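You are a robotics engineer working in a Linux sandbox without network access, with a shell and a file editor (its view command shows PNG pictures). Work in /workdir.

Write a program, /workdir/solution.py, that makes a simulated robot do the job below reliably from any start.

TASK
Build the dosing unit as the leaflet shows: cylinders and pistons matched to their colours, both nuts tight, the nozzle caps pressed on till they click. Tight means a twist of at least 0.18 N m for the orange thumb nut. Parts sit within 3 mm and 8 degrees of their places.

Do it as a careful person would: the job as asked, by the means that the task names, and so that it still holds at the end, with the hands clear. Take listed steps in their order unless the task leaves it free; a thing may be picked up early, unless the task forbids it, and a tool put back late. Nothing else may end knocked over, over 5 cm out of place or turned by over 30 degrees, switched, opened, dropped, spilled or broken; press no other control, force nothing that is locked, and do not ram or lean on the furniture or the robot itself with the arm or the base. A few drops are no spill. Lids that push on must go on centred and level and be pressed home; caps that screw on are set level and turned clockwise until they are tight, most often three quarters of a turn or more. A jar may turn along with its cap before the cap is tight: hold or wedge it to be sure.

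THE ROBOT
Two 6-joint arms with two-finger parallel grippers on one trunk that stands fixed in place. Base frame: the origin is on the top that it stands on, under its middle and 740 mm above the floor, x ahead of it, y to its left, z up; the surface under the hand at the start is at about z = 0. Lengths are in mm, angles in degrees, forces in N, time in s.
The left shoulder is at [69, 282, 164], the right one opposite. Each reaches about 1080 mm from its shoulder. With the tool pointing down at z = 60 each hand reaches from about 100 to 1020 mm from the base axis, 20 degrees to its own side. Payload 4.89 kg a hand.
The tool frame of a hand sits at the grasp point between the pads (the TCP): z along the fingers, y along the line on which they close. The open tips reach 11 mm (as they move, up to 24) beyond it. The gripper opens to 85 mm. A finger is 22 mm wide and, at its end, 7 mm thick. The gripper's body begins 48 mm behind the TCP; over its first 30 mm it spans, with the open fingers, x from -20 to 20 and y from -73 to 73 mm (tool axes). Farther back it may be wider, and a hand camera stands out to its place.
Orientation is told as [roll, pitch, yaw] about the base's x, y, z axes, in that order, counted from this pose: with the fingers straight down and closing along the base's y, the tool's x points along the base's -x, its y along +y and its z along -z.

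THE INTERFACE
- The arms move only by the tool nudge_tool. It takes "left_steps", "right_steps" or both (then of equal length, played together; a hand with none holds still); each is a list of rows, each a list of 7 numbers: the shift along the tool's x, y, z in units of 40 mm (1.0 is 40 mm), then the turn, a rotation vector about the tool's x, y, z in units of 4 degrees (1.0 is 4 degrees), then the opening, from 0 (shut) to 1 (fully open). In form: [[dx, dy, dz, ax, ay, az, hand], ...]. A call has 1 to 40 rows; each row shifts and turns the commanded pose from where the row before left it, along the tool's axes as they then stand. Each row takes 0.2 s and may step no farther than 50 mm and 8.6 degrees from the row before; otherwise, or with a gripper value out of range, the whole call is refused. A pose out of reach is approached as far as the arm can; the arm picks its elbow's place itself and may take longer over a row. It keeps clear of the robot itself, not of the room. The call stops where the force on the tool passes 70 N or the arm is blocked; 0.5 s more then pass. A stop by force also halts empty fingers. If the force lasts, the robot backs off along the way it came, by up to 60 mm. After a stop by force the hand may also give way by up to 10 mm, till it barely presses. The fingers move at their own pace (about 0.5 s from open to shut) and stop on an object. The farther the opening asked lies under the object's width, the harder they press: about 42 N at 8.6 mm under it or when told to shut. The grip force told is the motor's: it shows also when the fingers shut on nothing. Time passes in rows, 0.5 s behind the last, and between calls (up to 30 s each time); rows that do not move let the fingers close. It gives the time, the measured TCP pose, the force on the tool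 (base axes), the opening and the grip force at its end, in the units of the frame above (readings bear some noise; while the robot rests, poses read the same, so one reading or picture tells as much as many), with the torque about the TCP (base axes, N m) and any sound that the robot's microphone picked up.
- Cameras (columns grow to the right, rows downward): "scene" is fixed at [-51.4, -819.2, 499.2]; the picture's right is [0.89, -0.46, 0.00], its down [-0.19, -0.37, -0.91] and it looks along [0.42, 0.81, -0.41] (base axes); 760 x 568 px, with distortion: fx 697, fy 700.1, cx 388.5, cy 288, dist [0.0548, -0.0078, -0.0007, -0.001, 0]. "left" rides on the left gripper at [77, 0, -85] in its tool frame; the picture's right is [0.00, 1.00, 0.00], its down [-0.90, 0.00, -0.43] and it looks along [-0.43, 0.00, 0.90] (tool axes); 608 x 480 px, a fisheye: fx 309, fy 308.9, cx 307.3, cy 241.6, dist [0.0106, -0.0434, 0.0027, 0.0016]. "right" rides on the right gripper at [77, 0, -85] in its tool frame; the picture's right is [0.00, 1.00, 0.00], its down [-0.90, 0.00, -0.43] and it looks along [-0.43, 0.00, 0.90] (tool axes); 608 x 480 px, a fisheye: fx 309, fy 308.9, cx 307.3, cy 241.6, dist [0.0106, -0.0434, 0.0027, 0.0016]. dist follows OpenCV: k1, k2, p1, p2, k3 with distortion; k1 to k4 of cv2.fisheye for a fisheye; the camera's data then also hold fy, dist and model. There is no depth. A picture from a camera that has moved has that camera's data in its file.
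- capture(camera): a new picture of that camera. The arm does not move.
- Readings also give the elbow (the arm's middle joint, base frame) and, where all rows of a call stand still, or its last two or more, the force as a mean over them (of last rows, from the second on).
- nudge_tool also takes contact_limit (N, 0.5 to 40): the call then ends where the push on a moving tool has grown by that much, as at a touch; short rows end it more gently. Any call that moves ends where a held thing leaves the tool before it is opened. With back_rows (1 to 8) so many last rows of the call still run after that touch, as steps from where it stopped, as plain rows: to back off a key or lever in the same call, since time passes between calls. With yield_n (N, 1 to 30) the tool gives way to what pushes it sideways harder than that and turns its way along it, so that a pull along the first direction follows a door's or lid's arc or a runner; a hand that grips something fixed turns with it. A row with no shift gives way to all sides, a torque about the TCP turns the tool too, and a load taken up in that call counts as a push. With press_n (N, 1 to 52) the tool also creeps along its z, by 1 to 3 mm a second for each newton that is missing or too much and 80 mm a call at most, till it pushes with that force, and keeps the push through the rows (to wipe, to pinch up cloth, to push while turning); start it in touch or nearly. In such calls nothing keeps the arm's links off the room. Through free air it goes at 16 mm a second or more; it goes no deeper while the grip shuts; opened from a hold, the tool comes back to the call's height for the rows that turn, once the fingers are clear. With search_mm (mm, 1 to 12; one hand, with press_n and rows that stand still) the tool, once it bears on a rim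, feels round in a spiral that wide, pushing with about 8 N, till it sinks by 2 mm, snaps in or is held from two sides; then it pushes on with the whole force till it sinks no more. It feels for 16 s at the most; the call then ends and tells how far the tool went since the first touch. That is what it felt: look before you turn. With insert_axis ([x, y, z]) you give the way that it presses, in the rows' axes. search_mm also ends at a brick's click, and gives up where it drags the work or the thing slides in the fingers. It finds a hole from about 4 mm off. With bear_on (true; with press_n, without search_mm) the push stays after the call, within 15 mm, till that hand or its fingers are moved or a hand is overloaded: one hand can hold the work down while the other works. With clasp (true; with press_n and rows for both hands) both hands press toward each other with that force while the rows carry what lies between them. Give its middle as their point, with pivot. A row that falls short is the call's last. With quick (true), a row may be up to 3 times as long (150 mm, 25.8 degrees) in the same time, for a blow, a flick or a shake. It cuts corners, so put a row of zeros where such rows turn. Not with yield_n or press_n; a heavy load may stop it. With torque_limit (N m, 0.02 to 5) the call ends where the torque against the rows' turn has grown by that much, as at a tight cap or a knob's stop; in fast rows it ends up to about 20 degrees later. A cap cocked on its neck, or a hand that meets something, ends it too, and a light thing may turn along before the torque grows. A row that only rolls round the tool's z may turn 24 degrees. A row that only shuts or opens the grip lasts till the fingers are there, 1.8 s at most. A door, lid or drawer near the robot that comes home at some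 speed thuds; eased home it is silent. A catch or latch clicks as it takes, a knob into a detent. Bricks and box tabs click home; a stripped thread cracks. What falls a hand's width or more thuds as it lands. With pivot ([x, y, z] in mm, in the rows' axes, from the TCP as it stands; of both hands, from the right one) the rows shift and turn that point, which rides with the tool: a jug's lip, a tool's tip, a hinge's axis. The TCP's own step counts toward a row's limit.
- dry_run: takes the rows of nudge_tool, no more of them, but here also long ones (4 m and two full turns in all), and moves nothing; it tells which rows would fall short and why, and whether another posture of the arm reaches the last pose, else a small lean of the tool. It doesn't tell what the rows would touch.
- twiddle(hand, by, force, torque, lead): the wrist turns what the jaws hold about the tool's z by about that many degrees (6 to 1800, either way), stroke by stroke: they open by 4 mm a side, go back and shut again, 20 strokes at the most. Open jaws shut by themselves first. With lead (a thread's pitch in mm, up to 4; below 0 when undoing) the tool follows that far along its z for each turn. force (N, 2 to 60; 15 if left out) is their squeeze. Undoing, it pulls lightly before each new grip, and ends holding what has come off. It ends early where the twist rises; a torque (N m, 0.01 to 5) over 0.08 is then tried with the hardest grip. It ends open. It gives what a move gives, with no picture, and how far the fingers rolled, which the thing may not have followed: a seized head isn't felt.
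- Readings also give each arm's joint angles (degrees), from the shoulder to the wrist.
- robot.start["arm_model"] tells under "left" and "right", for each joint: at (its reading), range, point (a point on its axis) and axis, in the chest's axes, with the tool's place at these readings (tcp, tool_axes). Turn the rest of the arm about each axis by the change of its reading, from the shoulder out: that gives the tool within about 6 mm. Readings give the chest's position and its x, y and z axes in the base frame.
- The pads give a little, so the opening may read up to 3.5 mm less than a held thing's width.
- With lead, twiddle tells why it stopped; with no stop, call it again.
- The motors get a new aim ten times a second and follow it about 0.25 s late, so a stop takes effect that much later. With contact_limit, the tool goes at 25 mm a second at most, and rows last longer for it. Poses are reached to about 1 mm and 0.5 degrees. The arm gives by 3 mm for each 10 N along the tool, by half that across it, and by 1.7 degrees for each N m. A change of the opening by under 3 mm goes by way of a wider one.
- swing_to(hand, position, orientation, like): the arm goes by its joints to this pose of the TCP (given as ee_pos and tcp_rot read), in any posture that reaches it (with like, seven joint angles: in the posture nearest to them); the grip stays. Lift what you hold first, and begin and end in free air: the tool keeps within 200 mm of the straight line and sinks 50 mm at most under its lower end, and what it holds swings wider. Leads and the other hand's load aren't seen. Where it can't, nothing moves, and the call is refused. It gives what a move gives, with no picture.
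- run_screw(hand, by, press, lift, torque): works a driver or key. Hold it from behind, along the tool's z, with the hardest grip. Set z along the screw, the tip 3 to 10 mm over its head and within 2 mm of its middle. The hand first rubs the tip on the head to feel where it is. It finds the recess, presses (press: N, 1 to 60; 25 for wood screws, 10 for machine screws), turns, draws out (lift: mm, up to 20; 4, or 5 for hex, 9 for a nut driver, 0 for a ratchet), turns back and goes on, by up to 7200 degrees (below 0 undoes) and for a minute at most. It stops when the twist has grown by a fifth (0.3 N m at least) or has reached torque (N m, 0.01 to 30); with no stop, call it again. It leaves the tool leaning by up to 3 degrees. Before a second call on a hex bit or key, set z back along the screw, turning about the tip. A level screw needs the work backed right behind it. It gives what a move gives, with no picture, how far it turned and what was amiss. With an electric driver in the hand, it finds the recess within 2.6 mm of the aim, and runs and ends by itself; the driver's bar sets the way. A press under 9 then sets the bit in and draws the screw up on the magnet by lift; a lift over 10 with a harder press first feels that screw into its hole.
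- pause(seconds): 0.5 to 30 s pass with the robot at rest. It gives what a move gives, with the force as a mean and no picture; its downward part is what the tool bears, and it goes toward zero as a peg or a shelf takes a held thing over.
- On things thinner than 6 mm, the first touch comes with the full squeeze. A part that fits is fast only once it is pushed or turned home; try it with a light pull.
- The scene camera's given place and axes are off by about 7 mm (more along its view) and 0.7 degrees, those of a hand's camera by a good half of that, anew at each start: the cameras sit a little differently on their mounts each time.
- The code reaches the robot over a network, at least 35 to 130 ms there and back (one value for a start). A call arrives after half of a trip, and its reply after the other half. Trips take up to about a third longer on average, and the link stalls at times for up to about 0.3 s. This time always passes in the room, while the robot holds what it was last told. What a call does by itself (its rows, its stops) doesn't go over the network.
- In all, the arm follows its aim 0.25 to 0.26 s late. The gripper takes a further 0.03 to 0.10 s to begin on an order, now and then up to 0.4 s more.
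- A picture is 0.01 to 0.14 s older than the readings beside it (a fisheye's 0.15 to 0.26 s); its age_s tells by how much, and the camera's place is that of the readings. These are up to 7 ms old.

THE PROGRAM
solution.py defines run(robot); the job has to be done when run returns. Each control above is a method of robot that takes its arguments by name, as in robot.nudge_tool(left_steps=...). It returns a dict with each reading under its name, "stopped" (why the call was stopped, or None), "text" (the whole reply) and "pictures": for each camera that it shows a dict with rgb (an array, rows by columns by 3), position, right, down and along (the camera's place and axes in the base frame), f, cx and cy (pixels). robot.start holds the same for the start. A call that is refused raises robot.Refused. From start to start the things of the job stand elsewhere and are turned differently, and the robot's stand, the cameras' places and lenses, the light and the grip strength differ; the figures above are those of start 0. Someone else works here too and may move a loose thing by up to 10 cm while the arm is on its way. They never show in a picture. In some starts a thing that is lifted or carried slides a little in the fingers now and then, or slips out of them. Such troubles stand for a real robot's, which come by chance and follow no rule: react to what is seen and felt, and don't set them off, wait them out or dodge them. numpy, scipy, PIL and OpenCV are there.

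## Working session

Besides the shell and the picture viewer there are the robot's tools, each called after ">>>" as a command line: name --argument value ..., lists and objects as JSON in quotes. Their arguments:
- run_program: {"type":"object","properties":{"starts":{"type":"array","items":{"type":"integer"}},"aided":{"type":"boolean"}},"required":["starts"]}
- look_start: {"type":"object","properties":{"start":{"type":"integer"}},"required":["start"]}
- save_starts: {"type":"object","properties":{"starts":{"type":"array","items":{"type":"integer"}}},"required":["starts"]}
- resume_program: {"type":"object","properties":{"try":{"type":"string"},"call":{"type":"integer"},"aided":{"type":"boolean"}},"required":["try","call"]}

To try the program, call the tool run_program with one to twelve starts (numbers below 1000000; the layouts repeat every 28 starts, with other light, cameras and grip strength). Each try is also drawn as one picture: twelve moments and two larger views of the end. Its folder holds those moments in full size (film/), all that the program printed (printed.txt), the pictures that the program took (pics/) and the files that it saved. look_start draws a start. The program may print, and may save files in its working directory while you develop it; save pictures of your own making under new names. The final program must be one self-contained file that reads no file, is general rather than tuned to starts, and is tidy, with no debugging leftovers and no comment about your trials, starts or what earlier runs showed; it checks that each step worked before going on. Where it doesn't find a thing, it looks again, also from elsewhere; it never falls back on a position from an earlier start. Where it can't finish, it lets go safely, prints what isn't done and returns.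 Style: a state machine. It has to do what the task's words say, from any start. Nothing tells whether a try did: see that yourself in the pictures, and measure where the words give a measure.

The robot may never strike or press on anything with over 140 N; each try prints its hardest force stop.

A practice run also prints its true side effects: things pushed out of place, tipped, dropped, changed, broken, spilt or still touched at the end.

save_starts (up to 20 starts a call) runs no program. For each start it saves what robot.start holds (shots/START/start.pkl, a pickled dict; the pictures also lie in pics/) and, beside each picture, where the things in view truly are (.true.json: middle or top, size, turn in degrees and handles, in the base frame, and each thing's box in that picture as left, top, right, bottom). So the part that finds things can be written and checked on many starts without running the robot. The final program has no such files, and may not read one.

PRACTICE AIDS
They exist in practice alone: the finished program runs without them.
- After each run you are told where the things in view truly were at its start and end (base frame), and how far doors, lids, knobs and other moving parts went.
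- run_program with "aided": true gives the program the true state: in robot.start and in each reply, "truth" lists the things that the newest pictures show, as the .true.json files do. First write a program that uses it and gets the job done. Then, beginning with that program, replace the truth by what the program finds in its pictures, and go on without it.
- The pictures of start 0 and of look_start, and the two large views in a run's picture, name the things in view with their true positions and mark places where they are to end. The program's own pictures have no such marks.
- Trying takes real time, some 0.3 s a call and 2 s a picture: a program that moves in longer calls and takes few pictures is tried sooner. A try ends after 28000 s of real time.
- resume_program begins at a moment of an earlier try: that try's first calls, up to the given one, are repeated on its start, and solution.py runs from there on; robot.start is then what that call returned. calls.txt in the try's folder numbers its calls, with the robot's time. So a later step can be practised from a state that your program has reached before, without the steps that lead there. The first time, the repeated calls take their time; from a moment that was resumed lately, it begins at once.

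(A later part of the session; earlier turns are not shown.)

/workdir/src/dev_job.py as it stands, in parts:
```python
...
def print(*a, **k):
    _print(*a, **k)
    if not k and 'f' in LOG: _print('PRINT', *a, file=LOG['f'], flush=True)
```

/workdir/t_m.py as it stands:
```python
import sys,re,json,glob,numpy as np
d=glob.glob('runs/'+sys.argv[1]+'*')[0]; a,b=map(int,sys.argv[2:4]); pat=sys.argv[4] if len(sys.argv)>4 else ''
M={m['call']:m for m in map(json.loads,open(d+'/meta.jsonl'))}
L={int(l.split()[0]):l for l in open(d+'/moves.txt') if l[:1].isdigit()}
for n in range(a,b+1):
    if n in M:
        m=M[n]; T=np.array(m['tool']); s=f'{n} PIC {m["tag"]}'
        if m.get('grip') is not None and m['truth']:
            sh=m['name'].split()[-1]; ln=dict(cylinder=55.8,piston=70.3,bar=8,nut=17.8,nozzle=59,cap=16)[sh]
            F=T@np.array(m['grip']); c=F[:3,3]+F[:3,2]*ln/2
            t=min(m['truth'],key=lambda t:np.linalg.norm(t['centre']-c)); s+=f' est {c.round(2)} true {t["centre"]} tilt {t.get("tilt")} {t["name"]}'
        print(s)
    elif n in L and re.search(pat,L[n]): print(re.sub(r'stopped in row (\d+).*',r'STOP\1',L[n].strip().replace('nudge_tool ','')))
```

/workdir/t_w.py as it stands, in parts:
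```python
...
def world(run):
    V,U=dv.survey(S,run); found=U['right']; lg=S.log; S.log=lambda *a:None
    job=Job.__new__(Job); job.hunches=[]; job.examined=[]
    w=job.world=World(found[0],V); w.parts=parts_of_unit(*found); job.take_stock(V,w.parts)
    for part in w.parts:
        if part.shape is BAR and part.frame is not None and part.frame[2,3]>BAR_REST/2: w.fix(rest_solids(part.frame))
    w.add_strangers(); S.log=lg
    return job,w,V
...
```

>>> run_program --starts '[2802,2805,2807,2809,2810,2812,2813,2818,2820,2825,2827,2803]' --aided true

```text
start 2802: the program ran to its end; ended at 1120 s after 387 calls; force stops 0; side effects: none; picture: runs/018_start2802/film.png
truly, at the start (base frame, mm): red pump cylinder middle [269.0, 383.0, 28.0], turned -133.0 degrees; red piston middle [371.0, -215.0, 36.0], turned 133.0 degrees; filling nozzle middle [368.0, 46.0, 8.0], turned 14.0 degrees; green pump cylinder middle [222.0, 44.0, 28.0], turned -64.0 degrees; green piston middle [115.0, -113.0, 36.0], turned 24.0 degrees; filling nozzle middle [453.0, -293.0, 8.0], turned 160.0 degrees; yellow pump cylinder middle [434.0, 370.0, 28.0], turned 161.0 degrees; yellow piston middle [373.0, -168.0, 36.0], turned -39.0 degrees; filling nozzle middle [25.0, -130.0, 8.0], turned -126.0 degrees; black drive bar middle [167.0, 100.0, 16.0], turned -90.0 degrees; purple nozzle cap middle [208.0, -9.0, 8.0], turned 21.0 degrees; purple nozzle cap middle [192.0, -155.0, 8.0], turned 102.0 degrees; purple nozzle cap middle [365.0, -94.0, 8.0], turned -42.0 degrees; orange thumb nut middle [303.0, 241.0, 9.0], turned 17.0 degrees; orange thumb nut middle [319.0, 314.0, 9.0], turned 153.0 degrees; leaflet middle [514.0, 20.0, 133.0], turned -86.0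 degrees
truly, at the end (base frame, mm): red pump cylinder middle [324.0, 94.0, 40.0], turned 167.0 degrees; red piston middle [324.0, 94.0, 58.0], turned 166.0 degrees; filling nozzle middle [257.0, -14.0, 62.0], turned 64.0 degrees; green pump cylinder middle [325.0, 40.0, 40.0], turned -94.0 degrees; green piston middle [325.0, 40.0, 58.0], turned 11.0 degrees; filling nozzle middle [257.0, 40.0, 62.0], turned -173.0 degrees; yellow pump cylinder middle [325.0, -13.0, 40.0], turned 100.0 degrees; yellow piston middle [325.0, -13.0, 58.0], turned -25.0 degrees; filling nozzle middle [257.0, 94.0, 62.0], turned -177.0 degrees; black drive bar middle [325.0, 40.0, 91.0], turned -90.0 degrees; purple nozzle cap middle [257.0, -14.0, 90.0], turned 66.0 degrees; purple nozzle cap middle [257.0, 94.0, 90.0], turned 132.0 degrees; purple nozzle cap middle [257.0, 40.0, 90.0], turned 93.0 degrees; orange thumb nut middle [325.0, 138.0, 104.0], turned 176.0 degrees; orange thumb nut middle [325.0, -58.0, 104.0], turned 38.0 degrees; leaflet middle [536.0, -620.0, 133.0], turned -90.0 degrees
the red cylinder did not stay in its place
The dosing unit is built.

start 2805: the program ran to its end; ended at 1551 s after 486 calls; force stops 0; side effects: none; picture: runs/018_start2805/film.png
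truly, at the start (base frame, mm): red pump cylinder middle [322.0, 130.0, 28.0], turned 153.0 degrees; red piston middle [324.0, -128.0, 36.0], turned 11.0 degrees; filling nozzle middle [461.0, -85.0, 27.0], turned -62.0 degrees; green pump cylinder middle [385.0, 132.0, 28.0], turned 54.0 degrees; green piston middle [286.0, -175.0, 36.0], turned -44.0 degrees; filling nozzle middle [266.0, -360.0, 8.0], turned 92.0 degrees; yellow pump cylinder middle [336.0, 334.0, 28.0], turned 179.0 degrees; yellow piston middle [210.0, -132.0, 36.0], turned -93.0 degrees; filling nozzle middle [477.0, -307.0, 8.0], turned -38.0 degrees; black drive bar middle [240.0, 51.0, 16.0], turned -78.0 degrees; purple nozzle cap middle [161.0, -189.0, 8.0], turned -80.0 degrees; purple nozzle cap middle [234.0, -188.0, 8.0], turned 8.0 degrees; purple nozzle cap middle [225.0, -263.0, 8.0], turned -79.0 degrees; orange thumb nut middle [532.0, 276.0, 9.0], turned -80.0 degrees; orange thumb nut middle [316.0, 205.0, 9.0], turned -117.0 degrees; leaflet middle [621.0, -49.0, 133.0], turned -89.0 degrees
truly, at the end (base frame, mm): red pump cylinder middle [425.0, -5.0, 40.0], turned 142.0 degrees; red piston middle [426.0, -5.0, 58.0], turned 41.0 degrees; filling nozzle middle [461.0, -85.0, 27.0], turned -62.0 degrees; green pump cylinder middle [425.0, -60.0, 40.0], turned 40.0 degrees; green piston middle [425.0, -60.0, 58.0], turned -47.0 degrees; filling nozzle middle [357.0, -60.0, 62.0], turned 92.0 degrees; yellow pump cylinder middle [425.0, -114.0, 40.0], turned 119.0 degrees; yellow piston middle [425.0, -113.0, 58.0], turned -108.0 degrees; filling nozzle middle [357.0, -6.0, 62.0], turned 44.0 degrees; black drive bar middle [425.0, -60.0, 91.0], turned -90.0 degrees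; purple nozzle cap middle [161.0, -189.0, 8.0], turned -80.0 degrees; purple nozzle cap middle [234.0, -188.0, 8.0], turned 8.0 degrees; purple nozzle cap middle [225.0, -263.0, 8.0], turned -79.0 degrees; orange thumb nut middle [425.0, -158.0, 104.0], turned 171.0 degrees; orange thumb nut middle [425.0, 38.0, 104.0], turned 143.0 degrees; worn roller middle [427.0, -470.0, 11.0], turned 90.0 degrees
no grip was found for the nozzle
no grip was found for the nozzle
the nozzle is not where it was seen
the nozzle is not where it was seen
the nozzle is not where it was seen
no grip was found for the nozzle
Not done: nozzle, cap, cap, cap

start 2807: the program ran to its end; ended at 952 s after 307 calls; force stops 0; side effects: none; picture: runs/018_start2807/film.png
truly, at the start (base frame, mm): red pump cylinder middle [614.0, 238.0, 28.0], turned -163.0 degrees; red piston middle [321.0, -360.0, 36.0], turned -3.0 degrees; filling nozzle middle [226.0, -211.0, 8.0], turned -83.0 degrees; green pump cylinder middle [273.0, 173.0, 28.0], turned 173.0 degrees; green piston middle [150.0, -293.0, 36.0], turned -30.0 degrees; filling nozzle middle [306.0, -146.0, 8.0], turned 82.0 degrees; yellow pump cylinder middle [359.0, 190.0, 28.0], turned -169.0 degrees; yellow piston middle [155.0, -119.0, 36.0], turned 163.0 degrees; filling nozzle middle [454.0, -117.0, 8.0], turned 10.0 degrees; black drive bar middle [217.0, -26.0, 16.0], turned -92.0 degrees; purple nozzle cap middle [244.0, -308.0, 8.0], turned 33.0 degrees; purple nozzle cap middle [129.0, 40.0, 8.0], turned -154.0 degrees; purple nozzle cap middle [430.0, -296.0, 8.0], turned 129.0 degrees; orange thumb nut middle [415.0, 213.0, 9.0], turned 167.0 degrees; orange thumb nut middle [428.0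, 115.0, 9.0], turned 26.0 degrees; leaflet middle [586.0, -10.0, 133.0], turned -90.0 degrees
truly, at the end (base frame, mm): red pump cylinder middle [375.0, 43.0, 40.0], turned 167.0 degrees; red piston middle [375.0, 44.0, 58.0], turned 57.0 degrees; filling nozzle middle [308.0, -10.0, 62.0], turned 168.0 degrees; green pump cylinder middle [375.0, -9.0, 40.0], turned 158.0 degrees; green piston middle [375.0, -9.0, 58.0], turned -60.0 degrees; filling nozzle middle [307.0, -64.0, 62.0], turned 53.0 degrees; yellow pump cylinder middle [376.0, -64.0, 40.0], turned 161.0 degrees; yellow piston middle [376.0, -64.0, 58.0], turned 152.0 degrees; filling nozzle middle [307.0, 44.0, 62.0], turned 130.0 degrees; black drive bar middle [375.0, -10.0, 91.0], turned -90.0 degrees; purple nozzle cap middle [307.0, 44.0, 90.0], turned 56.0 degrees; purple nozzle cap middle [307.0, -64.0, 90.0], turned 177.0 degrees; purple nozzle cap middle [308.0, -10.0, 90.0], turned 173.0 degrees; orange thumb nut middle [375.0, -108.0, 104.0], turned 66.0 degrees; orange thumb nut middle [375.0, 88.0, 104.0], turned -99.0 degrees; steel rotor middle [437.0, -500.0, 19.0], turned 90.0 degrees
The dosing unit is built.

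start 2809: the program ran to its end; ended at 922 s after 274 calls; force stops 0; side effects: none; picture: runs/018_start2809/film.png
truly, at the start (base frame, mm): red pump cylinder middle [491.0, 298.0, 28.0], turned 142.0 degrees; red piston middle [275.0, -69.0, 36.0], turned -130.0 degrees; filling nozzle middle [439.0, 56.0, 8.0], turned 161.0 degrees; green pump cylinder middle [368.0, 170.0, 28.0], turned 97.0 degrees; green piston middle [437.0, -206.0, 36.0], turned 166.0 degrees; filling nozzle middle [192.0, -276.0, 8.0], turned -67.0 degrees; yellow pump cylinder middle [549.0, 199.0, 28.0], turned 10.0 degrees; yellow piston middle [141.0, -194.0, 36.0], turned -29.0 degrees; filling nozzle middle [284.0, -364.0, 8.0], turned -131.0 degrees; black drive bar middle [187.0, 29.0, 16.0], turned -105.0 degrees; purple nozzle cap middle [442.0, -304.0, 8.0], turned 19.0 degrees; purple nozzle cap middle [139.0, -132.0, 8.0], turned -121.0 degrees; orange thumb nut middle [416.0, 282.0, 9.0], turned -77.0 degrees; orange thumb nut middle [313.0, 244.0, 9.0], turned 109.0 degrees; leaflet middle [586.0, -60.0, 133.0], turned -90.0 degrees; grey parts block middle [334.0, -291.0, 14.0], turned -93.0 degrees
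truly, at the end (base frame, mm): red pump cylinder middle [375.0, -6.0, 40.0], turned 96.0 degrees; red piston middle [375.0, -7.0, 58.0], turned -84.0 degrees; filling nozzle middle [307.0, -114.0, 62.0], turned 35.0 degrees; green pump cylinder middle [375.0, -59.0, 40.0], turned 69.0 degrees; green piston middle [375.0, -60.0, 58.0], turned -179.0 degrees; filling nozzle middle [307.0, -6.0, 62.0], turned 108.0 degrees; yellow pump cylinder middle [375.0, -114.0, 40.0], turned -110.0 degrees; yellow piston middle [375.0, -114.0, 58.0], turned -43.0 degrees; filling nozzle middle [284.0, -364.0, 8.0], turned -131.0 degrees; black drive bar middle [375.0, -60.0, 91.0], turned -90.0 degrees; purple nozzle cap middle [442.0, -304.0, 8.0], turned 19.0 degrees; purple nozzle cap middle [128.0, -315.0, 8.0], turned 116.0 degrees; purple nozzle cap middle [139.0, -132.0, 8.0], turned -121.0 degrees; orange thumb nut middle [375.0, -158.0, 104.0], turned 166.0 degrees; orange thumb nut middle [375.0, 38.0, 104.0], turned 6.0 degrees; worn roller middle [377.0, -470.0, 11.0], turned 90.0 degrees
no grip was found for the nozzle
no grip was found for the nozzle
no grip was found for the nozzle
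no grip was found for the nozzle
Not done: nozzle, cap, cap, cap

start 2810: the program ran to its end; ended at 629 s after 235 calls; force stops 0; side effects: none; picture: runs/018_start2810/film.png
truly, at the start (base frame, mm): red pump cylinder middle [385.0, 116.0, 28.0], turned -141.0 degrees; red piston middle [500.0, -179.0, 36.0], turned 169.0 degrees; filling nozzle middle [306.0, -213.0, 8.0], turned 0.0 degrees; green pump cylinder middle [206.0, 79.0, 28.0], turned -78.0 degrees; green piston middle [494.0, -286.0, 36.0], turned -11.0 degrees; filling nozzle middle [230.0, -129.0, 8.0], turned -91.0 degrees; yellow pump cylinder middle [369.0, 222.0, 28.0], turned -20.0 degrees; yellow piston middle [252.0, -312.0, 36.0], turned 170.0 degrees; filling nozzle middle [327.0, -35.0, 8.0], turned -164.0 degrees; black drive bar middle [270.0, 11.0, 16.0], turned -91.0 degrees; purple nozzle cap middle [473.0, 93.0, 8.0], turned 47.0 degrees; purple nozzle cap middle [513.0, -108.0, 8.0], turned -118.0 degrees; purple nozzle cap middle [162.0, -205.0, 8.0], turned -78.0 degrees; orange thumb nut middle [503.0, -31.0, 9.0], turned 33.0 degrees; orange thumb nut middle [582.0, 215.0, 9.0], turned -114.0 degrees; leaflet middle [636.0, -60.0, 133.0], turned -90.0 degrees
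truly, at the end (base frame, mm): red pump cylinder middle [425.0, -6.0, 40.0], turned -157.0 degrees; red piston middle [425.0, -6.0, 58.0], turned -178.0 degrees; filling nozzle middle [306.0, -213.0, 8.0], turned 0.0 degrees; green pump cylinder middle [426.0, -60.0, 40.0], turned -77.0 degrees; green piston middle [425.0, -60.0, 58.0], turned 17.0 degrees; filling nozzle middle [230.0, -129.0, 8.0], turned -91.0 degrees; yellow pump cylinder middle [425.0, -113.0, 40.0], turned -94.0 degrees; yellow piston middle [425.0, -114.0, 58.0], turned -161.0 degrees; filling nozzle middle [327.0, -35.0, 8.0], turned -164.0 degrees; black drive bar middle [424.0, -60.0, 91.0], turned -90.0 degrees; purple nozzle cap middle [473.0, 93.0, 8.0], turned 47.0 degrees; purple nozzle cap middle [513.0, -108.0, 8.0], turned -118.0 degrees; purple nozzle cap middle [162.0, -205.0, 8.0], turned -78.0 degrees; orange thumb nut middle [425.0, 38.0, 104.0], turned -44.0 degrees; orange thumb nut middle [385.0, 150.0, 9.0], turned 75.0 degrees; worn roller middle [427.0, -470.0, 11.0], turned 90.0 degrees
grasp: the fingers shut to 0 mm instead of holding the yellow cylinder
transfer: the left arm did not get through: stopped in row 25 (left hand): the held thing left the tool; the commanded pose is now the measured one
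no grip was found for the nut
no grip was found for the nut
no grip was found for the nut
no grip was found for the nut
Not done: nut, nozzle, nozzle, nozzle, cap, cap, cap

start 2812: the program ran to its end; ended at 469 s after 214 calls; force stops 0; side effects: none; picture: runs/018_start2812/film.png
truly, at the start (base frame, mm): red pump cylinder middle [261.0, 108.0, 28.0], turned 149.0 degrees; red piston middle [327.0, -139.0, 36.0], turned -115.0 degrees; filling nozzle middle [283.0, -369.0, 8.0], turned 34.0 degrees; green pump cylinder middle [318.0, 122.0, 28.0], turned 112.0 degrees; green piston middle [154.0, -354.0, 36.0], turned 12.0 degrees; filling nozzle middle [470.0, -280.0, 8.0], turned 36.0 degrees; yellow pump cylinder middle [606.0, 175.0, 28.0], turned 68.0 degrees; yellow piston middle [164.0, -216.0, 36.0], turned 108.0 degrees; filling nozzle middle [120.0, -267.0, 8.0], turned -87.0 degrees; black drive bar middle [271.0, -65.0, 16.0], turned -87.0 degrees; purple nozzle cap middle [136.0, -93.0, 8.0], turned -176.0 degrees; purple nozzle cap middle [194.0, -119.0, 8.0], turned -98.0 degrees; purple nozzle cap middle [324.0, -303.0, 8.0], turned 50.0 degrees; orange thumb nut middle [361.0, 185.0, 9.0], turned -129.0 degrees; orange thumb nut middle [425.0, 265.0, 9.0], turned 47.0 degrees; leaflet middle [615.0, -106.0, 133.0], turned -88.0 degrees
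truly, at the end (base frame, mm): red pump cylinder middle [425.0, -56.0, 40.0], turned 133.0 degrees; red piston middle [426.0, -55.0, 58.0], turned -93.0 degrees; filling nozzle middle [283.0, -369.0, 8.0], turned 34.0 degrees; green pump cylinder middle [426.0, -110.0, 40.0], turned 97.0 degrees; green piston middle [154.0, -354.0, 36.0], turned 12.0 degrees; filling nozzle middle [470.0, -280.0, 8.0], turned 36.0 degrees; yellow pump cylinder middle [425.0, -164.0, 40.0], turned 68.0 degrees; yellow piston middle [425.0, -164.0, 58.0], turned 122.0 degrees; filling nozzle middle [120.0, -267.0, 8.0], turned -87.0 degrees; black drive bar middle [271.0, -65.0, 16.0], turned -87.0 degrees; purple nozzle cap middle [136.0, -93.0, 8.0], turned -176.0 degrees; purple nozzle cap middle [194.0, -119.0, 8.0], turned -98.0 degrees; purple nozzle cap middle [324.0, -303.0, 8.0], turned 50.0 degrees; orange thumb nut middle [361.0, 185.0, 9.0], turned -129.0 degrees; orange thumb nut middle [425.0, 265.0, 9.0], turned 47.0 degrees; worn roller middle [427.0, -520.0, 11.0], turned 90.0 degrees
grasp: the right arm did not get through: it fell short
grasp: the right arm did not get through: it fell short
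grasp: the right arm did not get through: it fell short
grasp: the right arm did not get through: it fell short
grasp: the right arm did not get through: it fell short
grasp: the right arm did not get through: it fell short
no grip was found for the green piston
Not done: green piston, drive bar, nut, nut, nozzle, nozzle, nozzle, cap, cap, cap

start 2813: the program ran to its end; ended at 939 s after 324 calls; force stops 0; side effects: none; picture: runs/018_start2813/film.png
truly, at the start (base frame, mm): red pump cylinder middle [549.0, 200.0, 28.0], turned 63.0 degrees; red piston middle [235.0, -297.0, 36.0], turned 14.0 degrees; filling nozzle middle [448.0, -397.0, 8.0], turned 168.0 degrees; green pump cylinder middle [114.0, 33.0, 28.0], turned 114.0 degrees; green piston middle [74.0, -277.0, 10.0], turned 23.0 degrees; filling nozzle middle [160.0, -243.0, 8.0], turned 139.0 degrees; yellow pump cylinder middle [358.0, 259.0, 28.0], turned 109.0 degrees; yellow piston middle [430.0, -254.0, 36.0], turned 157.0 degrees; filling nozzle middle [179.0, -168.0, 8.0], turned 177.0 degrees; black drive bar middle [254.0, 5.0, 16.0], turned -108.0 degrees; purple nozzle cap middle [140.0, -77.0, 8.0], turned 50.0 degrees; purple nozzle cap middle [441.0, -196.0, 8.0], turned -74.0 degrees; purple nozzle cap middle [173.0, 20.0, 8.0], turned 154.0 degrees; orange thumb nut middle [200.0, 199.0, 9.0], turned -119.0 degrees; orange thumb nut middle [439.0, -105.0, 9.0], turned -124.0 degrees; leaflet middle [586.0, -110.0, 133.0], turned -90.0 degrees
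truly, at the end (base frame, mm): red pump cylinder middle [374.0, -57.0, 40.0], turned 34.0 degrees; red piston middle [374.0, -56.0, 58.0], turned 34.0 degrees; filling nozzle middle [307.0, -56.0, 62.0], turned 17.0 degrees; green pump cylinder middle [375.0, -110.0, 40.0], turned -154.0 degrees; green piston middle [375.0, -110.0, 58.0], turned 139.0 degrees; filling nozzle middle [307.0, -165.0, 62.0], turned 16.0 degrees; yellow pump cylinder middle [375.0, -164.0, 40.0], turned 64.0 degrees; yellow piston middle [375.0, -164.0, 58.0], turned 175.0 degrees; filling nozzle middle [307.0, -110.0, 62.0], turned 18.0 degrees; black drive bar middle [374.0, -110.0, 91.0], turned -90.0 degrees; purple nozzle cap middle [307.0, -56.0, 90.0], turned 20.0 degrees; purple nozzle cap middle [307.0, -165.0, 90.0], turned -90.0 degrees; purple nozzle cap middle [307.0, -110.0, 90.0], turned 170.0 degrees; orange thumb nut middle [375.0, -208.0, 104.0], turned 166.0 degrees; orange thumb nut middle [375.0, -12.0, 104.0], turned -64.0 degrees; worn roller middle [377.0, -520.0, 11.0], turned 90.0 degrees
The dosing unit is built.

start 2818: the program did not end by itself; ended at 92 s after 50 calls; force stops 0; side effects: none; picture: runs/018_start2818/film.png
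truly, at the start (base frame, mm): red pump cylinder middle [332.0, 170.0, 28.0], turned 124.0 degrees; red piston middle [297.0, -75.0, 36.0], turned -68.0 degrees; filling nozzle middle [489.0, -198.0, 8.0], turned -75.0 degrees; green pump cylinder middle [451.0, 254.0, 28.0], turned 13.0 degrees; green piston middle [295.0, -326.0, 36.0], turned 169.0 degrees; filling nozzle middle [475.0, -244.0, 8.0], turned -75.0 degrees; yellow pump cylinder middle [412.0, 118.0, 28.0], turned 43.0 degrees; yellow piston middle [463.0, 106.0, 36.0], turned 96.0 degrees; filling nozzle middle [154.0, -152.0, 8.0], turned 143.0 degrees; black drive bar middle [218.0, -19.0, 16.0], turned -91.0 degrees; purple nozzle cap middle [262.0, -288.0, 8.0], turned -80.0 degrees; purple nozzle cap middle [504.0, -114.0, 8.0], turned 117.0 degrees; purple nozzle cap middle [248.0, -232.0, 8.0], turned -81.0 degrees; orange thumb nut middle [500.0, -34.0, 9.0], turned 63.0 degrees; orange thumb nut middle [277.0, 105.0, 9.0], turned -66.0 degrees; leaflet middle [636.0, -60.0, 133.0], turned -90.0 degrees
truly, at the end (base frame, mm): red pump cylinder middle [332.0, 170.0, 28.0], turned 124.0 degrees; red piston middle [297.0, -75.0, 36.0], turned -68.0 degrees; filling nozzle middle [489.0, -198.0, 8.0], turned -75.0 degrees; green pump cylinder middle [451.0, 254.0, 28.0], turned 13.0 degrees; green piston middle [295.0, -326.0, 36.0], turned 169.0 degrees; filling nozzle middle [475.0, -244.0, 8.0], turned -75.0 degrees; yellow pump cylinder middle [412.0, 118.0, 28.0], turned 43.0 degrees; yellow piston middle [463.0, 106.0, 36.0], turned 96.0 degrees; filling nozzle middle [154.0, -152.0, 8.0], turned 143.0 degrees; black drive bar middle [218.0, -19.0, 16.0], turned -91.0 degrees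; purple nozzle cap middle [262.0, -288.0, 8.0], turned -80.0 degrees; purple nozzle cap middle [504.0, -114.0, 8.0], turned 117.0 degrees; purple nozzle cap middle [248.0, -232.0, 8.0], turned -81.0 degrees; orange thumb nut middle [500.0, -34.0, 9.0], turned 63.0 degrees; orange thumb nut middle [277.0, 105.0, 9.0], turned -66.0 degrees; worn roller middle [427.0, -470.0, 11.0], turned 90.0 degrees

start 2820: the program did not end by itself; ended at 91 s after 50 calls; force stops 0; side effects: none; picture: runs/018_start2820/film.png
truly, at the start (base frame, mm): red pump cylinder middle [205.0, 130.0, 28.0], turned -92.0 degrees; red piston middle [330.0, 36.0, 36.0], turned 28.0 degrees; filling nozzle middle [238.0, -224.0, 8.0], turned 37.0 degrees; green pump cylinder middle [180.0, 65.0, 28.0], turned 19.0 degrees; green piston middle [306.0, -126.0, 36.0], turned -138.0 degrees; filling nozzle middle [341.0, -272.0, 8.0], turned -148.0 degrees; yellow pump cylinder middle [407.0, 238.0, 28.0], turned -9.0 degrees; yellow piston middle [199.0, -90.0, 36.0], turned 179.0 degrees; filling nozzle middle [479.0, -212.0, 8.0], turned 11.0 degrees; black drive bar middle [264.0, 111.0, 16.0], turned -86.0 degrees; purple nozzle cap middle [219.0, -287.0, 8.0], turned -138.0 degrees; purple nozzle cap middle [314.0, -58.0, 8.0], turned -113.0 degrees; purple nozzle cap middle [257.0, -131.0, 8.0], turned -87.0 degrees; orange thumb nut middle [300.0, 277.0, 9.0], turned 117.0 degrees; orange thumb nut middle [512.0, 307.0, 9.0], turned -160.0 degrees; leaflet middle [616.0, 30.0, 133.0], turned -89.0 degrees
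truly, at the end (base frame, mm): red pump cylinder middle [205.0, 130.0, 28.0], turned -92.0 degrees; red piston middle [330.0, 36.0, 36.0], turned 28.0 degrees; filling nozzle middle [238.0, -224.0, 8.0], turned 37.0 degrees; green pump cylinder middle [180.0, 65.0, 28.0], turned 19.0 degrees; green piston middle [306.0, -126.0, 36.0], turned -138.0 degrees; filling nozzle middle [341.0, -272.0, 8.0], turned -148.0 degrees; yellow pump cylinder middle [407.0, 238.0, 28.0], turned -9.0 degrees; yellow piston middle [199.0, -90.0, 36.0], turned 179.0 degrees; filling nozzle middle [479.0, -212.0, 8.0], turned 11.0 degrees; black drive bar middle [264.0, 111.0, 16.0], turned -86.0 degrees; purple nozzle cap middle [219.0, -287.0, 8.0], turned -138.0 degrees; purple nozzle cap middle [314.0, -58.0, 8.0], turned -113.0 degrees; purple nozzle cap middle [257.0, -131.0, 8.0], turned -87.0 degrees; orange thumb nut middle [300.0, 277.0, 9.0], turned 117.0 degrees; orange thumb nut middle [512.0, 307.0, 9.0], turned -160.0 degrees; blue rotor disc middle [397.0, -450.0, 4.0], turned 90.0 degrees

start 2825: the program ran to its end; ended at 1046 s after 365 calls; force stops 0; side effects: none; picture: runs/018_start2825/film.png
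truly, at the start (base frame, mm): red pump cylinder middle [480.0, 117.0, 28.0], turned 119.0 degrees; red piston middle [481.0, -226.0, 36.0], turned 25.0 degrees; filling nozzle middle [293.0, -85.0, 8.0], turned 107.0 degrees; green pump cylinder middle [430.0, 213.0, 28.0], turned 155.0 degrees; green piston middle [485.0, -95.0, 36.0], turned 82.0 degrees; filling nozzle middle [322.0, 23.0, 8.0], turned 12.0 degrees; yellow pump cylinder middle [476.0, -30.0, 28.0], turned -4.0 degrees; yellow piston middle [243.0, -154.0, 36.0], turned -134.0 degrees; filling nozzle middle [370.0, -84.0, 8.0], turned -79.0 degrees; black drive bar middle [236.0, 61.0, 16.0], turned -105.0 degrees; purple nozzle cap middle [406.0, 269.0, 8.0], turned 87.0 degrees; purple nozzle cap middle [325.0, -233.0, 8.0], turned -19.0 degrees; purple nozzle cap middle [319.0, -269.0, 8.0], turned -81.0 degrees; orange thumb nut middle [503.0, 373.0, 9.0], turned 19.0 degrees; orange thumb nut middle [438.0, 334.0, 9.0], turned 89.0 degrees; leaflet middle [619.0, 3.0, 133.0], turned -90.0 degrees
truly, at the end (base frame, mm): red pump cylinder middle [425.0, 95.0, 40.0], turned 88.0 degrees; red piston middle [425.0, 95.0, 58.0], turned 56.0 degrees; filling nozzle middle [357.0, 40.0, 62.0], turned 161.0 degrees; green pump cylinder middle [425.0, 39.0, 40.0], turned 140.0 degrees; green piston middle [425.0, 40.0, 58.0], turned 97.0 degrees; filling nozzle middle [357.0, 94.0, 62.0], turned 57.0 degrees; yellow pump cylinder middle [424.0, -14.0, 40.0], turned 11.0 degrees; yellow piston middle [425.0, -14.0, 58.0], turned -137.0 degrees; filling nozzle middle [357.0, -14.0, 62.0], turned 78.0 degrees; black drive bar middle [425.0, 41.0, 91.0], turned -90.0 degrees; purple nozzle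 cap middle [357.0, 40.0, 90.0], turned -19.0 degrees; purple nozzle cap middle [357.0, 94.0, 90.0], turned -4.0 degrees; purple nozzle cap middle [357.0, -14.0, 90.0], turned -52.0 degrees; orange thumb nut middle [425.0, -58.0, 104.0], turned -110.0 degrees; orange thumb nut middle [425.0, 138.0, 104.0], turned -24.0 degrees; blue rotor disc middle [397.0, -450.0, 4.0], turned 90.0 degrees
the cap is not where it was seen
The dosing unit is built.

start 2827: the program ran to its end; ended at 973 s after 325 calls; force stops 0; side effects: none; picture: runs/018_start2827/film.png
truly, at the start (base frame, mm): red pump cylinder middle [285.0, 116.0, 28.0], turned 128.0 degrees; red piston middle [236.0, -313.0, 36.0], turned -18.0 degrees; filling nozzle middle [201.0, -432.0, 8.0], turned -137.0 degrees; green pump cylinder middle [272.0, -45.0, 28.0], turned -78.0 degrees; green piston middle [265.0, -188.0, 36.0], turned -133.0 degrees; filling nozzle middle [447.0, -405.0, 8.0], turned 16.0 degrees; yellow pump cylinder middle [97.0, -21.0, 28.0], turned -130.0 degrees; yellow piston middle [133.0, -141.0, 36.0], turned 67.0 degrees; filling nozzle middle [94.0, -251.0, 8.0], turned -110.0 degrees; black drive bar middle [212.0, -50.0, 16.0], turned -90.0 degrees; purple nozzle cap middle [117.0, 32.0, 8.0], turned 106.0 degrees; purple nozzle cap middle [193.0, -322.0, 8.0], turned 37.0 degrees; purple nozzle cap middle [159.0, -68.0, 8.0], turned 60.0 degrees; orange thumb nut middle [230.0, 137.0, 9.0], turned -160.0 degrees; orange thumb nut middle [381.0, 46.0, 9.0], turned -8.0 degrees; leaflet middle [568.0, -144.0, 133.0], turned -92.0 degrees
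truly, at the end (base frame, mm): red pump cylinder middle [375.0, -56.0, 40.0], turned 114.0 degrees; red piston middle [375.0, -56.0, 58.0], turned 13.0 degrees; filling nozzle middle [307.0, -56.0, 62.0], turned 114.0 degrees; green pump cylinder middle [374.0, -110.0, 40.0], turned -63.0 degrees; green piston middle [375.0, -110.0, 58.0], turned -136.0 degrees; filling nozzle middle [307.0, -110.0, 62.0], turned 10.0 degrees; yellow pump cylinder middle [375.0, -164.0, 40.0], turned 111.0 degrees; yellow piston middle [375.0, -164.0, 58.0], turned 24.0 degrees; filling nozzle middle [307.0, -164.0, 62.0], turned 13.0 degrees; black drive bar middle [375.0, -110.0, 91.0], turned -90.0 degrees; purple nozzle cap middle [307.0, -56.0, 90.0], turned 76.0 degrees; purple nozzle cap middle [307.0, -164.0, 90.0], turned 37.0 degrees; purple nozzle cap middle [307.0, -110.0, 90.0], turned 30.0 degrees; orange thumb nut middle [375.0, -208.0, 104.0], turned 109.0 degrees; orange thumb nut middle [375.0, -12.0, 104.0], turned -173.0 degrees; worn roller middle [377.0, -520.0, 11.0], turned 90.0 degrees
The dosing unit is built.

start 2803: the program ran to its end; ended at 953 s after 340 calls; force stops 0; side effects: none; picture: runs/018_start2803/film.png
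truly, at the start (base frame, mm): red pump cylinder middle [339.0, 61.0, 28.0], turned 57.0 degrees; red piston middle [488.0, -173.0, 36.0], turned -32.0 degrees; filling nozzle middle [502.0, -315.0, 8.0], turned -46.0 degrees; green pump cylinder middle [208.0, -130.0, 28.0], turned 79.0 degrees; green piston middle [281.0, -269.0, 36.0], turned -86.0 degrees; filling nozzle middle [501.0, -451.0, 8.0], turned 98.0 degrees; yellow pump cylinder middle [313.0, 188.0, 28.0], turned 49.0 degrees; yellow piston middle [444.0, -283.0, 36.0], turned -48.0 degrees; filling nozzle middle [179.0, -290.0, 8.0], turned -43.0 degrees; black drive bar middle [271.0, -83.0, 16.0], turned -96.0 degrees; purple nozzle cap middle [250.0, -359.0, 8.0], turned 110.0 degrees; purple nozzle cap middle [490.0, -405.0, 8.0], turned -103.0 degrees; purple nozzle cap middle [291.0, -423.0, 8.0], turned 55.0 degrees; orange thumb nut middle [433.0, 44.0, 9.0], turned 179.0 degrees; orange thumb nut middle [430.0, 112.0, 9.0], turned 10.0 degrees; grey parts block middle [397.0, -400.0, 14.0], turned -90.0 degrees
truly, at the end (base frame, mm): red pump cylinder middle [426.0, -105.0, 40.0], turned 40.0 degrees; red piston middle [426.0, -106.0, 58.0], turned -19.0 degrees; filling nozzle middle [358.0, -214.0, 62.0], turned -4.0 degrees; green pump cylinder middle [425.0, -159.0, 40.0], turned 62.0 degrees; green piston middle [425.0, -159.0, 58.0], turned -86.0 degrees; filling nozzle middle [357.0, -160.0, 62.0], turned 6.0 degrees; yellow pump cylinder middle [425.0, -214.0, 40.0], turned 16.0 degrees; yellow piston middle [425.0, -214.0, 58.0], turned -2.0 degrees; filling nozzle middle [357.0, -106.0, 62.0], turned 77.0 degrees; black drive bar middle [426.0, -160.0, 91.0], turned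 -90.0 degrees; purple nozzle cap middle [357.0, -160.0, 90.0], turned 125.0 degrees; purple nozzle cap middle [357.0, -106.0, 90.0], turned -58.0 degrees; purple nozzle cap middle [358.0, -214.0, 90.0], turned 85.0 degrees; orange thumb nut middle [425.0, -62.0, 104.0], turned 88.0 degrees; orange thumb nut middle [425.0, -258.0, 104.0], turned -75.0 degrees; roller middle [407.0, -510.0, 11.0], turned 90.0 degrees
The dosing unit is built.
```

```bash
cd /workdir; for s in 2818 2820; do tail -8 runs/018_start$s/printed.txt | cut -c1-200; tail -3 runs/018_start$s/log.txt | cut -c1-150; tail -2 runs/018_start$s/calls.txt; done; echo; grep -v "^   [a-z ]* (array" runs/018_start2809/log.txt | tail -22 | cut -c1-150; echo; grep -v "^   [a-z ]* (array" runs/018_start2810/log.txt | tail -26 | cut -c1-150; grep "^base" runs/018*/log.txt | cut -c15-120
```

```text
   lead nozzle 1.01 [ 462.09 -247.79    7.9 ] [-0.97 -0.24  0.  ]
   lead nozzle 0.97 [ 476.58 -200.8     7.9 ] [-0.97 -0.25  0.  ]
   lead nozzle 0.86 [ 161.27 -142.9     7.9 ] [0.61 0.8  0.  ]
49 87.7 s capture
50 92.0 s nudge_tool
   lead nozzle 1.07 [ 245.19 -233.92    7.9 ] [ 0.61 -0.79  0.  ]
   lead nozzle 1.04 [ 334.29 -260.99    7.9 ] [-0.53  0.85  0.  ]
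   lead nozzle 1.03 [ 480.91 -223.61    7.9 ] [ 0.18 -0.98  0.  ]
49 85.7 s capture
50 90.7 s nudge_tool

== t771 call 232 nozzle [310.88 185.15   7.9 ] left c17 slant -45 g14/8 lift 15.0 to [306.84  -5.88  32.  ]
recheck nozzle 1.0 0.61 [310.91 185.17   7.9 ] [-0.01 -1.    0.  ]
insert nozzle nudge 0 0 height 15.9 lift 15.0 off [ 0.42 -0.13] 
   seat nozzle shift [-0.08  0.22  0.34] share 0.82 True
PRINT no grip was found for the nozzle
   (choose took 11s cpu)
   lead nozzle 1.0 [ 275.22 -355.89    7.9 ] [-0.75  0.66  0.  ]
** find done t838 call 255
PRINT no grip was found for the nozzle
   (choose took 10s cpu)
   lead nozzle 0.99 [ 274.95 -355.86    7.9 ] [-0.75  0.66  0.  ]
** find done t864 call 261
PRINT no grip was found for the nozzle
   (choose took 10s cpu)
   lead nozzle 1.02 [ 275.05 -355.83    7.9 ] [-0.75  0.66  0.  ]
** find done t890 call 267
PRINT no grip was found for the nozzle
   (choose took 11s cpu)
   lead nozzle 1.01 [ 275.13 -355.7     7.9 ] [-0.75  0.66  0.  ]
** find done t917 call 273
PRINT Not done: nozzle, cap, cap, cap
** finish done t922 call 274

    185 twiddle None [425.0, 38.3, 134.1] 41.0 
    187 twiddle None [425.0, 38.2, 130.5] 41.0 
    189 twiddle the twist at the wrist rose to the torque asked for [424.2, 36.7, 133.4] 41.0 
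   seat nut shift [-0.7  -0.28 -0.05] share 0.87 True
== t523 call 192 nut [581.56 214.55  11.7 ] left c4 slant 0 g14/8 lift 0.0 to [ 424.74 -157.98   95.  ]
recheck nut 1.07 0.8 [581.68 214.83  11.7 ] [ 0. -0.  1.]
    201 nudge_tool stopped in row 25 (left hand): the held thing left the tool; the commanded pose is now the measured one [500.4, 211.4, 346.6] 0.0 t
!! SETBACK in transfer: the left arm did not get through: stopped in row 25 (left hand): the held thing left the tool; the commanded pose is now the m
PRINT transfer: the left arm did not get through: stopped in row 25 (left hand): the held thing left the tool; the commanded pose is now the measured 
** recover done t544 call 202
   lead nut 0.88 [384.14 149.4    6.1 ] [ 0. -0. -1.]
** find done t561 call 210
PRINT no grip was found for the nut
   lead nut 0.79 [384.41 149.76   6.1 ] [ 0. -0. -1.]
** find done t577 call 216
PRINT no grip was found for the nut
   lead nut 0.83 [384.43 149.48   6.1 ] [ 0.  0. -1.]
** find done t593 call 222
PRINT no grip was found for the nut
   lead nut 0.81 [384.42 149.64   6.1 ] [ 0. -0. -1.]
** find done t609 call 228
PRINT no grip was found for the nut
   lead nut 0.79 [384.46 149.6    6.1 ] [ 0.  0. -1.]
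** find done t625 call 234
PRINT Not done: nut, nozzle, nozzle, nozzle, cap, cap, cap
** finish done t629 call 235
2802/log.txt:base [325.06  40.08   0.  ] 0.06219253818658793 wall 645.0 strangers 15
2803/log.txt:base [ 425.19 -159.86    0.  ] 0.04806170822093423 wall 744.0 strangers 12
2805/log.txt:base [425.05 -60.13   0.  ] -0.013405252597753544 wall 744.0 strangers 14
2807/log.txt:base [375.11 -10.12   0.  ] 0.008556999004886077 wall 696.0 strangers 12
2809/log.txt:base [374.87 -59.84   0.  ] 0.03179449637463154 wall 696.0 strangers 15
2810/log.txt:base [424.82 -59.98   0.  ] -0.04703947138556215 wall 744.0 strangers 13
2812/log.txt:base [ 425.01 -109.89    0.  ] 0.07300032231181476 wall 744.0 strangers 11
2813/log.txt:base [ 374.91 -110.19    0.  ] 0.045745834598359306 wall 693.0 strangers 14
2825/log.txt:base [424.98  40.09   0.  ] 0.004416277679312769 wall 744.0 strangers 11
2827/log.txt:base [ 375.03 -109.95    0.  ] -0.025697558661719577 wall 696.0 strangers 15
```

```bash
cd /workdir && grep "green piston\|SETB" runs/018_start2812/log.txt | cut -c1-150 | head -24; cat t_w.py; python3 t_m.py 018_start2812 165 178 | cut -c1-170
```

```text
   lead green piston 0.97 [ 154.91 -353.76   55.6 ] [ 0. -0.  1.]
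   green piston (array([ 154.91, -353.76,   55.6 ]), array([ 0., -0.,  1.]))
== t283 call 135 green piston [ 154.91 -353.76   55.6 ] right c26 slant 65 g14/8 lift 6.0 to [ 425.01 -109.89   22.  ]
recheck green piston 1.0 0.79 [ 154.35 -353.7    55.6 ] [ 0. -0.  1.]
!! SETBACK in grasp: the right arm did not get through: it fell short
   lead green piston 1.16 [ 154.11 -353.76   55.6 ] [0. 0. 1.]
== t310 call 148 green piston [ 154.11 -353.76   55.6 ] right c41 slant 65 g14/8 lift 6.0 to [ 425.01 -109.89   22.  ]
recheck green piston 0.94 0.75 [ 154.1  -353.81   55.6 ] [0. 0. 1.]
!! SETBACK in grasp: the right arm did not get through: it fell short
   lead green piston 1.18 [ 154.12 -354.14   55.6 ] [0. 0. 1.]
== t338 call 160 green piston [ 154.12 -354.14   55.6 ] right c57 slant 65 g14/8 lift 6.0 to [ 425.01 -109.89   22.  ]
recheck green piston 1.02 0.76 [ 154.12 -353.93   55.6 ] [0. 0. 1.]
!! SETBACK in grasp: the right arm did not get through: it fell short
   lead green piston 1.15 [ 154.56 -353.71   55.6 ] [ 0. -0.  1.]
== t367 call 172 green piston [ 154.56 -353.71   55.6 ] right c67 slant 65 g14/8 lift 0.0 to [195. 140.   0.]
recheck green piston 0.83 0.82 [ 154.33 -353.75   55.6 ] [ 0. -0.  1.]
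!! SETBACK in grasp: the right arm did not get through: it fell short
   lead green piston 1.18 [ 154.25 -353.81   55.6 ] [ 0. -0.  1.]
== t395 call 184 green piston [ 154.25 -353.81   55.6 ] right c82 slant 65 g14/8 lift 0.0 to [195. 140.   0.]
recheck green piston 1.0 0.74 [ 154.43 -353.68   55.6 ] [ 0. -0.  1.]
!! SETBACK in grasp: the right arm did not get through: it fell short
   lead green piston 1.18 [ 154.31 -353.89   55.6 ] [0. 0. 1.]
== t424 call 197 green piston [ 154.31 -353.89   55.6 ] right c97 slant 65 g14/8 lift 0.0 to [195. 140.   0.]
recheck green piston 0.89 0.75 [ 153.93 -354.01   55.6 ] [0. 0. 1.]
import S,sys,pickle,os
from S import *
import dv
from util import save,label
def world(run):
    V,U=dv.survey(S,run); found=U['right']; lg=S.log; S.log=lambda *a:None
    job=Job.__new__(Job); job.hunches=[]; job.examined=[]
    w=job.world=World(found[0],V); w.parts=parts_of_unit(*found); job.take_stock(V,w.parts)
    for part in w.parts:
        if part.shape is BAR and part.frame is not None and part.frame[2,3]>BAR_REST/2: w.fix(rest_solids(part.frame))
    w.add_strangers(); S.log=lg
    return job,w,V
def top(w,path):
    xs,ys=np.arange(860,-100,-1.5),np.arange(700,-800,-1.5); g=lattice(xs,ys,[0.]); im=np.zeros((len(g),3))+40
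    for z in (3,10,20,35,60,90,130,180):
        for so,c in ((w.fixtures,(1,1,1)),(w.strangers,(1.5,.4,.4)),([s for p in w.parts for s in p.solids],(1.5,1.3,0))):
            for s in so:
                near=np.flatnonzero(norm(g[:,:2]-s[0][:2,3])<norm(s[1])+1)
                im[near[Solids([s]).distances(g[near]+z*Z)[0]<0]]=np.array(c)*(90+z*.8)
    save(path,np.clip(im,0,255).reshape(len(xs),len(ys),3).astype(np.uint8))
if __name__=='__main__':
    job,w,V=world(sys.argv[1]); top(w,'v/w.png')
    for s in w.strangers: print(s[0][:3,3].round(),s[1].round())
    print(w.wall)
165 grasp right 2 t 355.4 [161.0, -347.6, 86.7] [-0.2, 64.9, 44.9] F [0.3, 0.2, 0.5] M [0.01, -0.01, -0.02] gap 36.0 0.1
166 PIC recover
167 let_go right 1 t 356.4 [160.9, -347.6, 86.7] [-0.2, 64.9, 44.9] F [0.0, 0.8, -1.3] M [0.0, 0.03, -0.04] gap 36.0 0.0
168 let_go right 7 t 358.4 [161.5, -346.0, 136.2] [-0.2, 64.9, 44.9] F [-0.1, 0.5, 0.3] M [-0.02, -0.01, 0.07] gap 36.0 0.1
169 find right 24 t 363.9 [155.8, -282.2, 279.6] [-0.2, -0.1, -90.1] F [-0.3, -0.7, -0.2] M [0.0, 0.0, 0.02] gap 85.1 0.0
170 PIC find
171 find right 11 t 366.9 [204.7, -303.7, 280.4] [-0.1, 0.1, -135.0] F [0.3, -0.8, 0.6] M [-0.02, -0.03, -0.01] gap 85.1 0.1
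172 PIC find
173 hover right 29 t 378.9 [160.9, -347.4, 118.2] [0.3, 65.2, 45.4] F [0.5, -0.5, 0.5] M [0.02, 0.0, 0.01] gap 35.8 0.1
174 PIC hover
175 grasp right 6 t 380.9 [161.7, -346.2, 104.0] [0.3, 65.1, 45.4] F [0.3, 0.5, 0.3] M [-0.01, 0.01, 0.0] gap 35.8 0.0
176 grasp right 9 t 382.7 [161.4, -345.6, 83.4] [0.3, 65.1, 45.4] F [0.6, 1.0, 0.2] M [-0.01, -0.02, 0.03] gap 35.8 0.1
177 grasp right 2 t 383.5 [161.4, -345.6, 83.5] [0.3, 65.1, 45.4] F [0.2, -0.1, -0.2] M [-0.01, 0.03, -0.02] gap 35.8 0.0
178 PIC recover
```

```bash
cd /workdir && free -m; df -h /tmp /workdir | cat; ls -la /tmp/*.pkl; cat /sys/fs/cgroup/memory.max /sys/fs/cgroup/memory.peak /sys/fs/cgroup/memory.events 2>/dev/null; cat runs/018_start2818/printed.txt | tail -5; cat > t_mem.py <<'E'
import t_w,sys,resource,time,S
from S import *
def peak(): return resource.getrusage(resource.RUSAGE_SELF).ru_maxrss//1024
for cls,n in ((World,'__init__'),(Job,'take_stock'),(World,'add_strangers')):
    def w(f,n):
        def g(*a):
            t=time.time(); p=peak(); r=f(*a); print(n,p,'->',peak(),'MB',round(time.time()-t,1),'s'); return r
        return g
    setattr(cls,n,w(getattr(cls,n),n))
t_w.world(sys.argv[1])
E
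python3 t_mem.py 018_start2818
```

```text
               total        used        free      shared  buff/cache   available
Mem:            3984         363        3573          13         273        3621
Swap:              0           0           0
Filesystem      Size  Used Avail Use% Mounted on
/dev/vda        252G  4.2G   78G   6% /
/dev/vda        252G  4.2G   78G   6% /
-rw-r--r-- 1 agent agent 834515568 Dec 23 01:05 /tmp/holds.pkl
-rw-r--r-- 1 agent agent     92892 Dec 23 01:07 /tmp/slides.pkl
__init__ 226 -> 233 MB 2.1 s
take_stock 233 -> 289 MB 51.2 s
add_strangers 289 -> 804 MB 1.8 s
```

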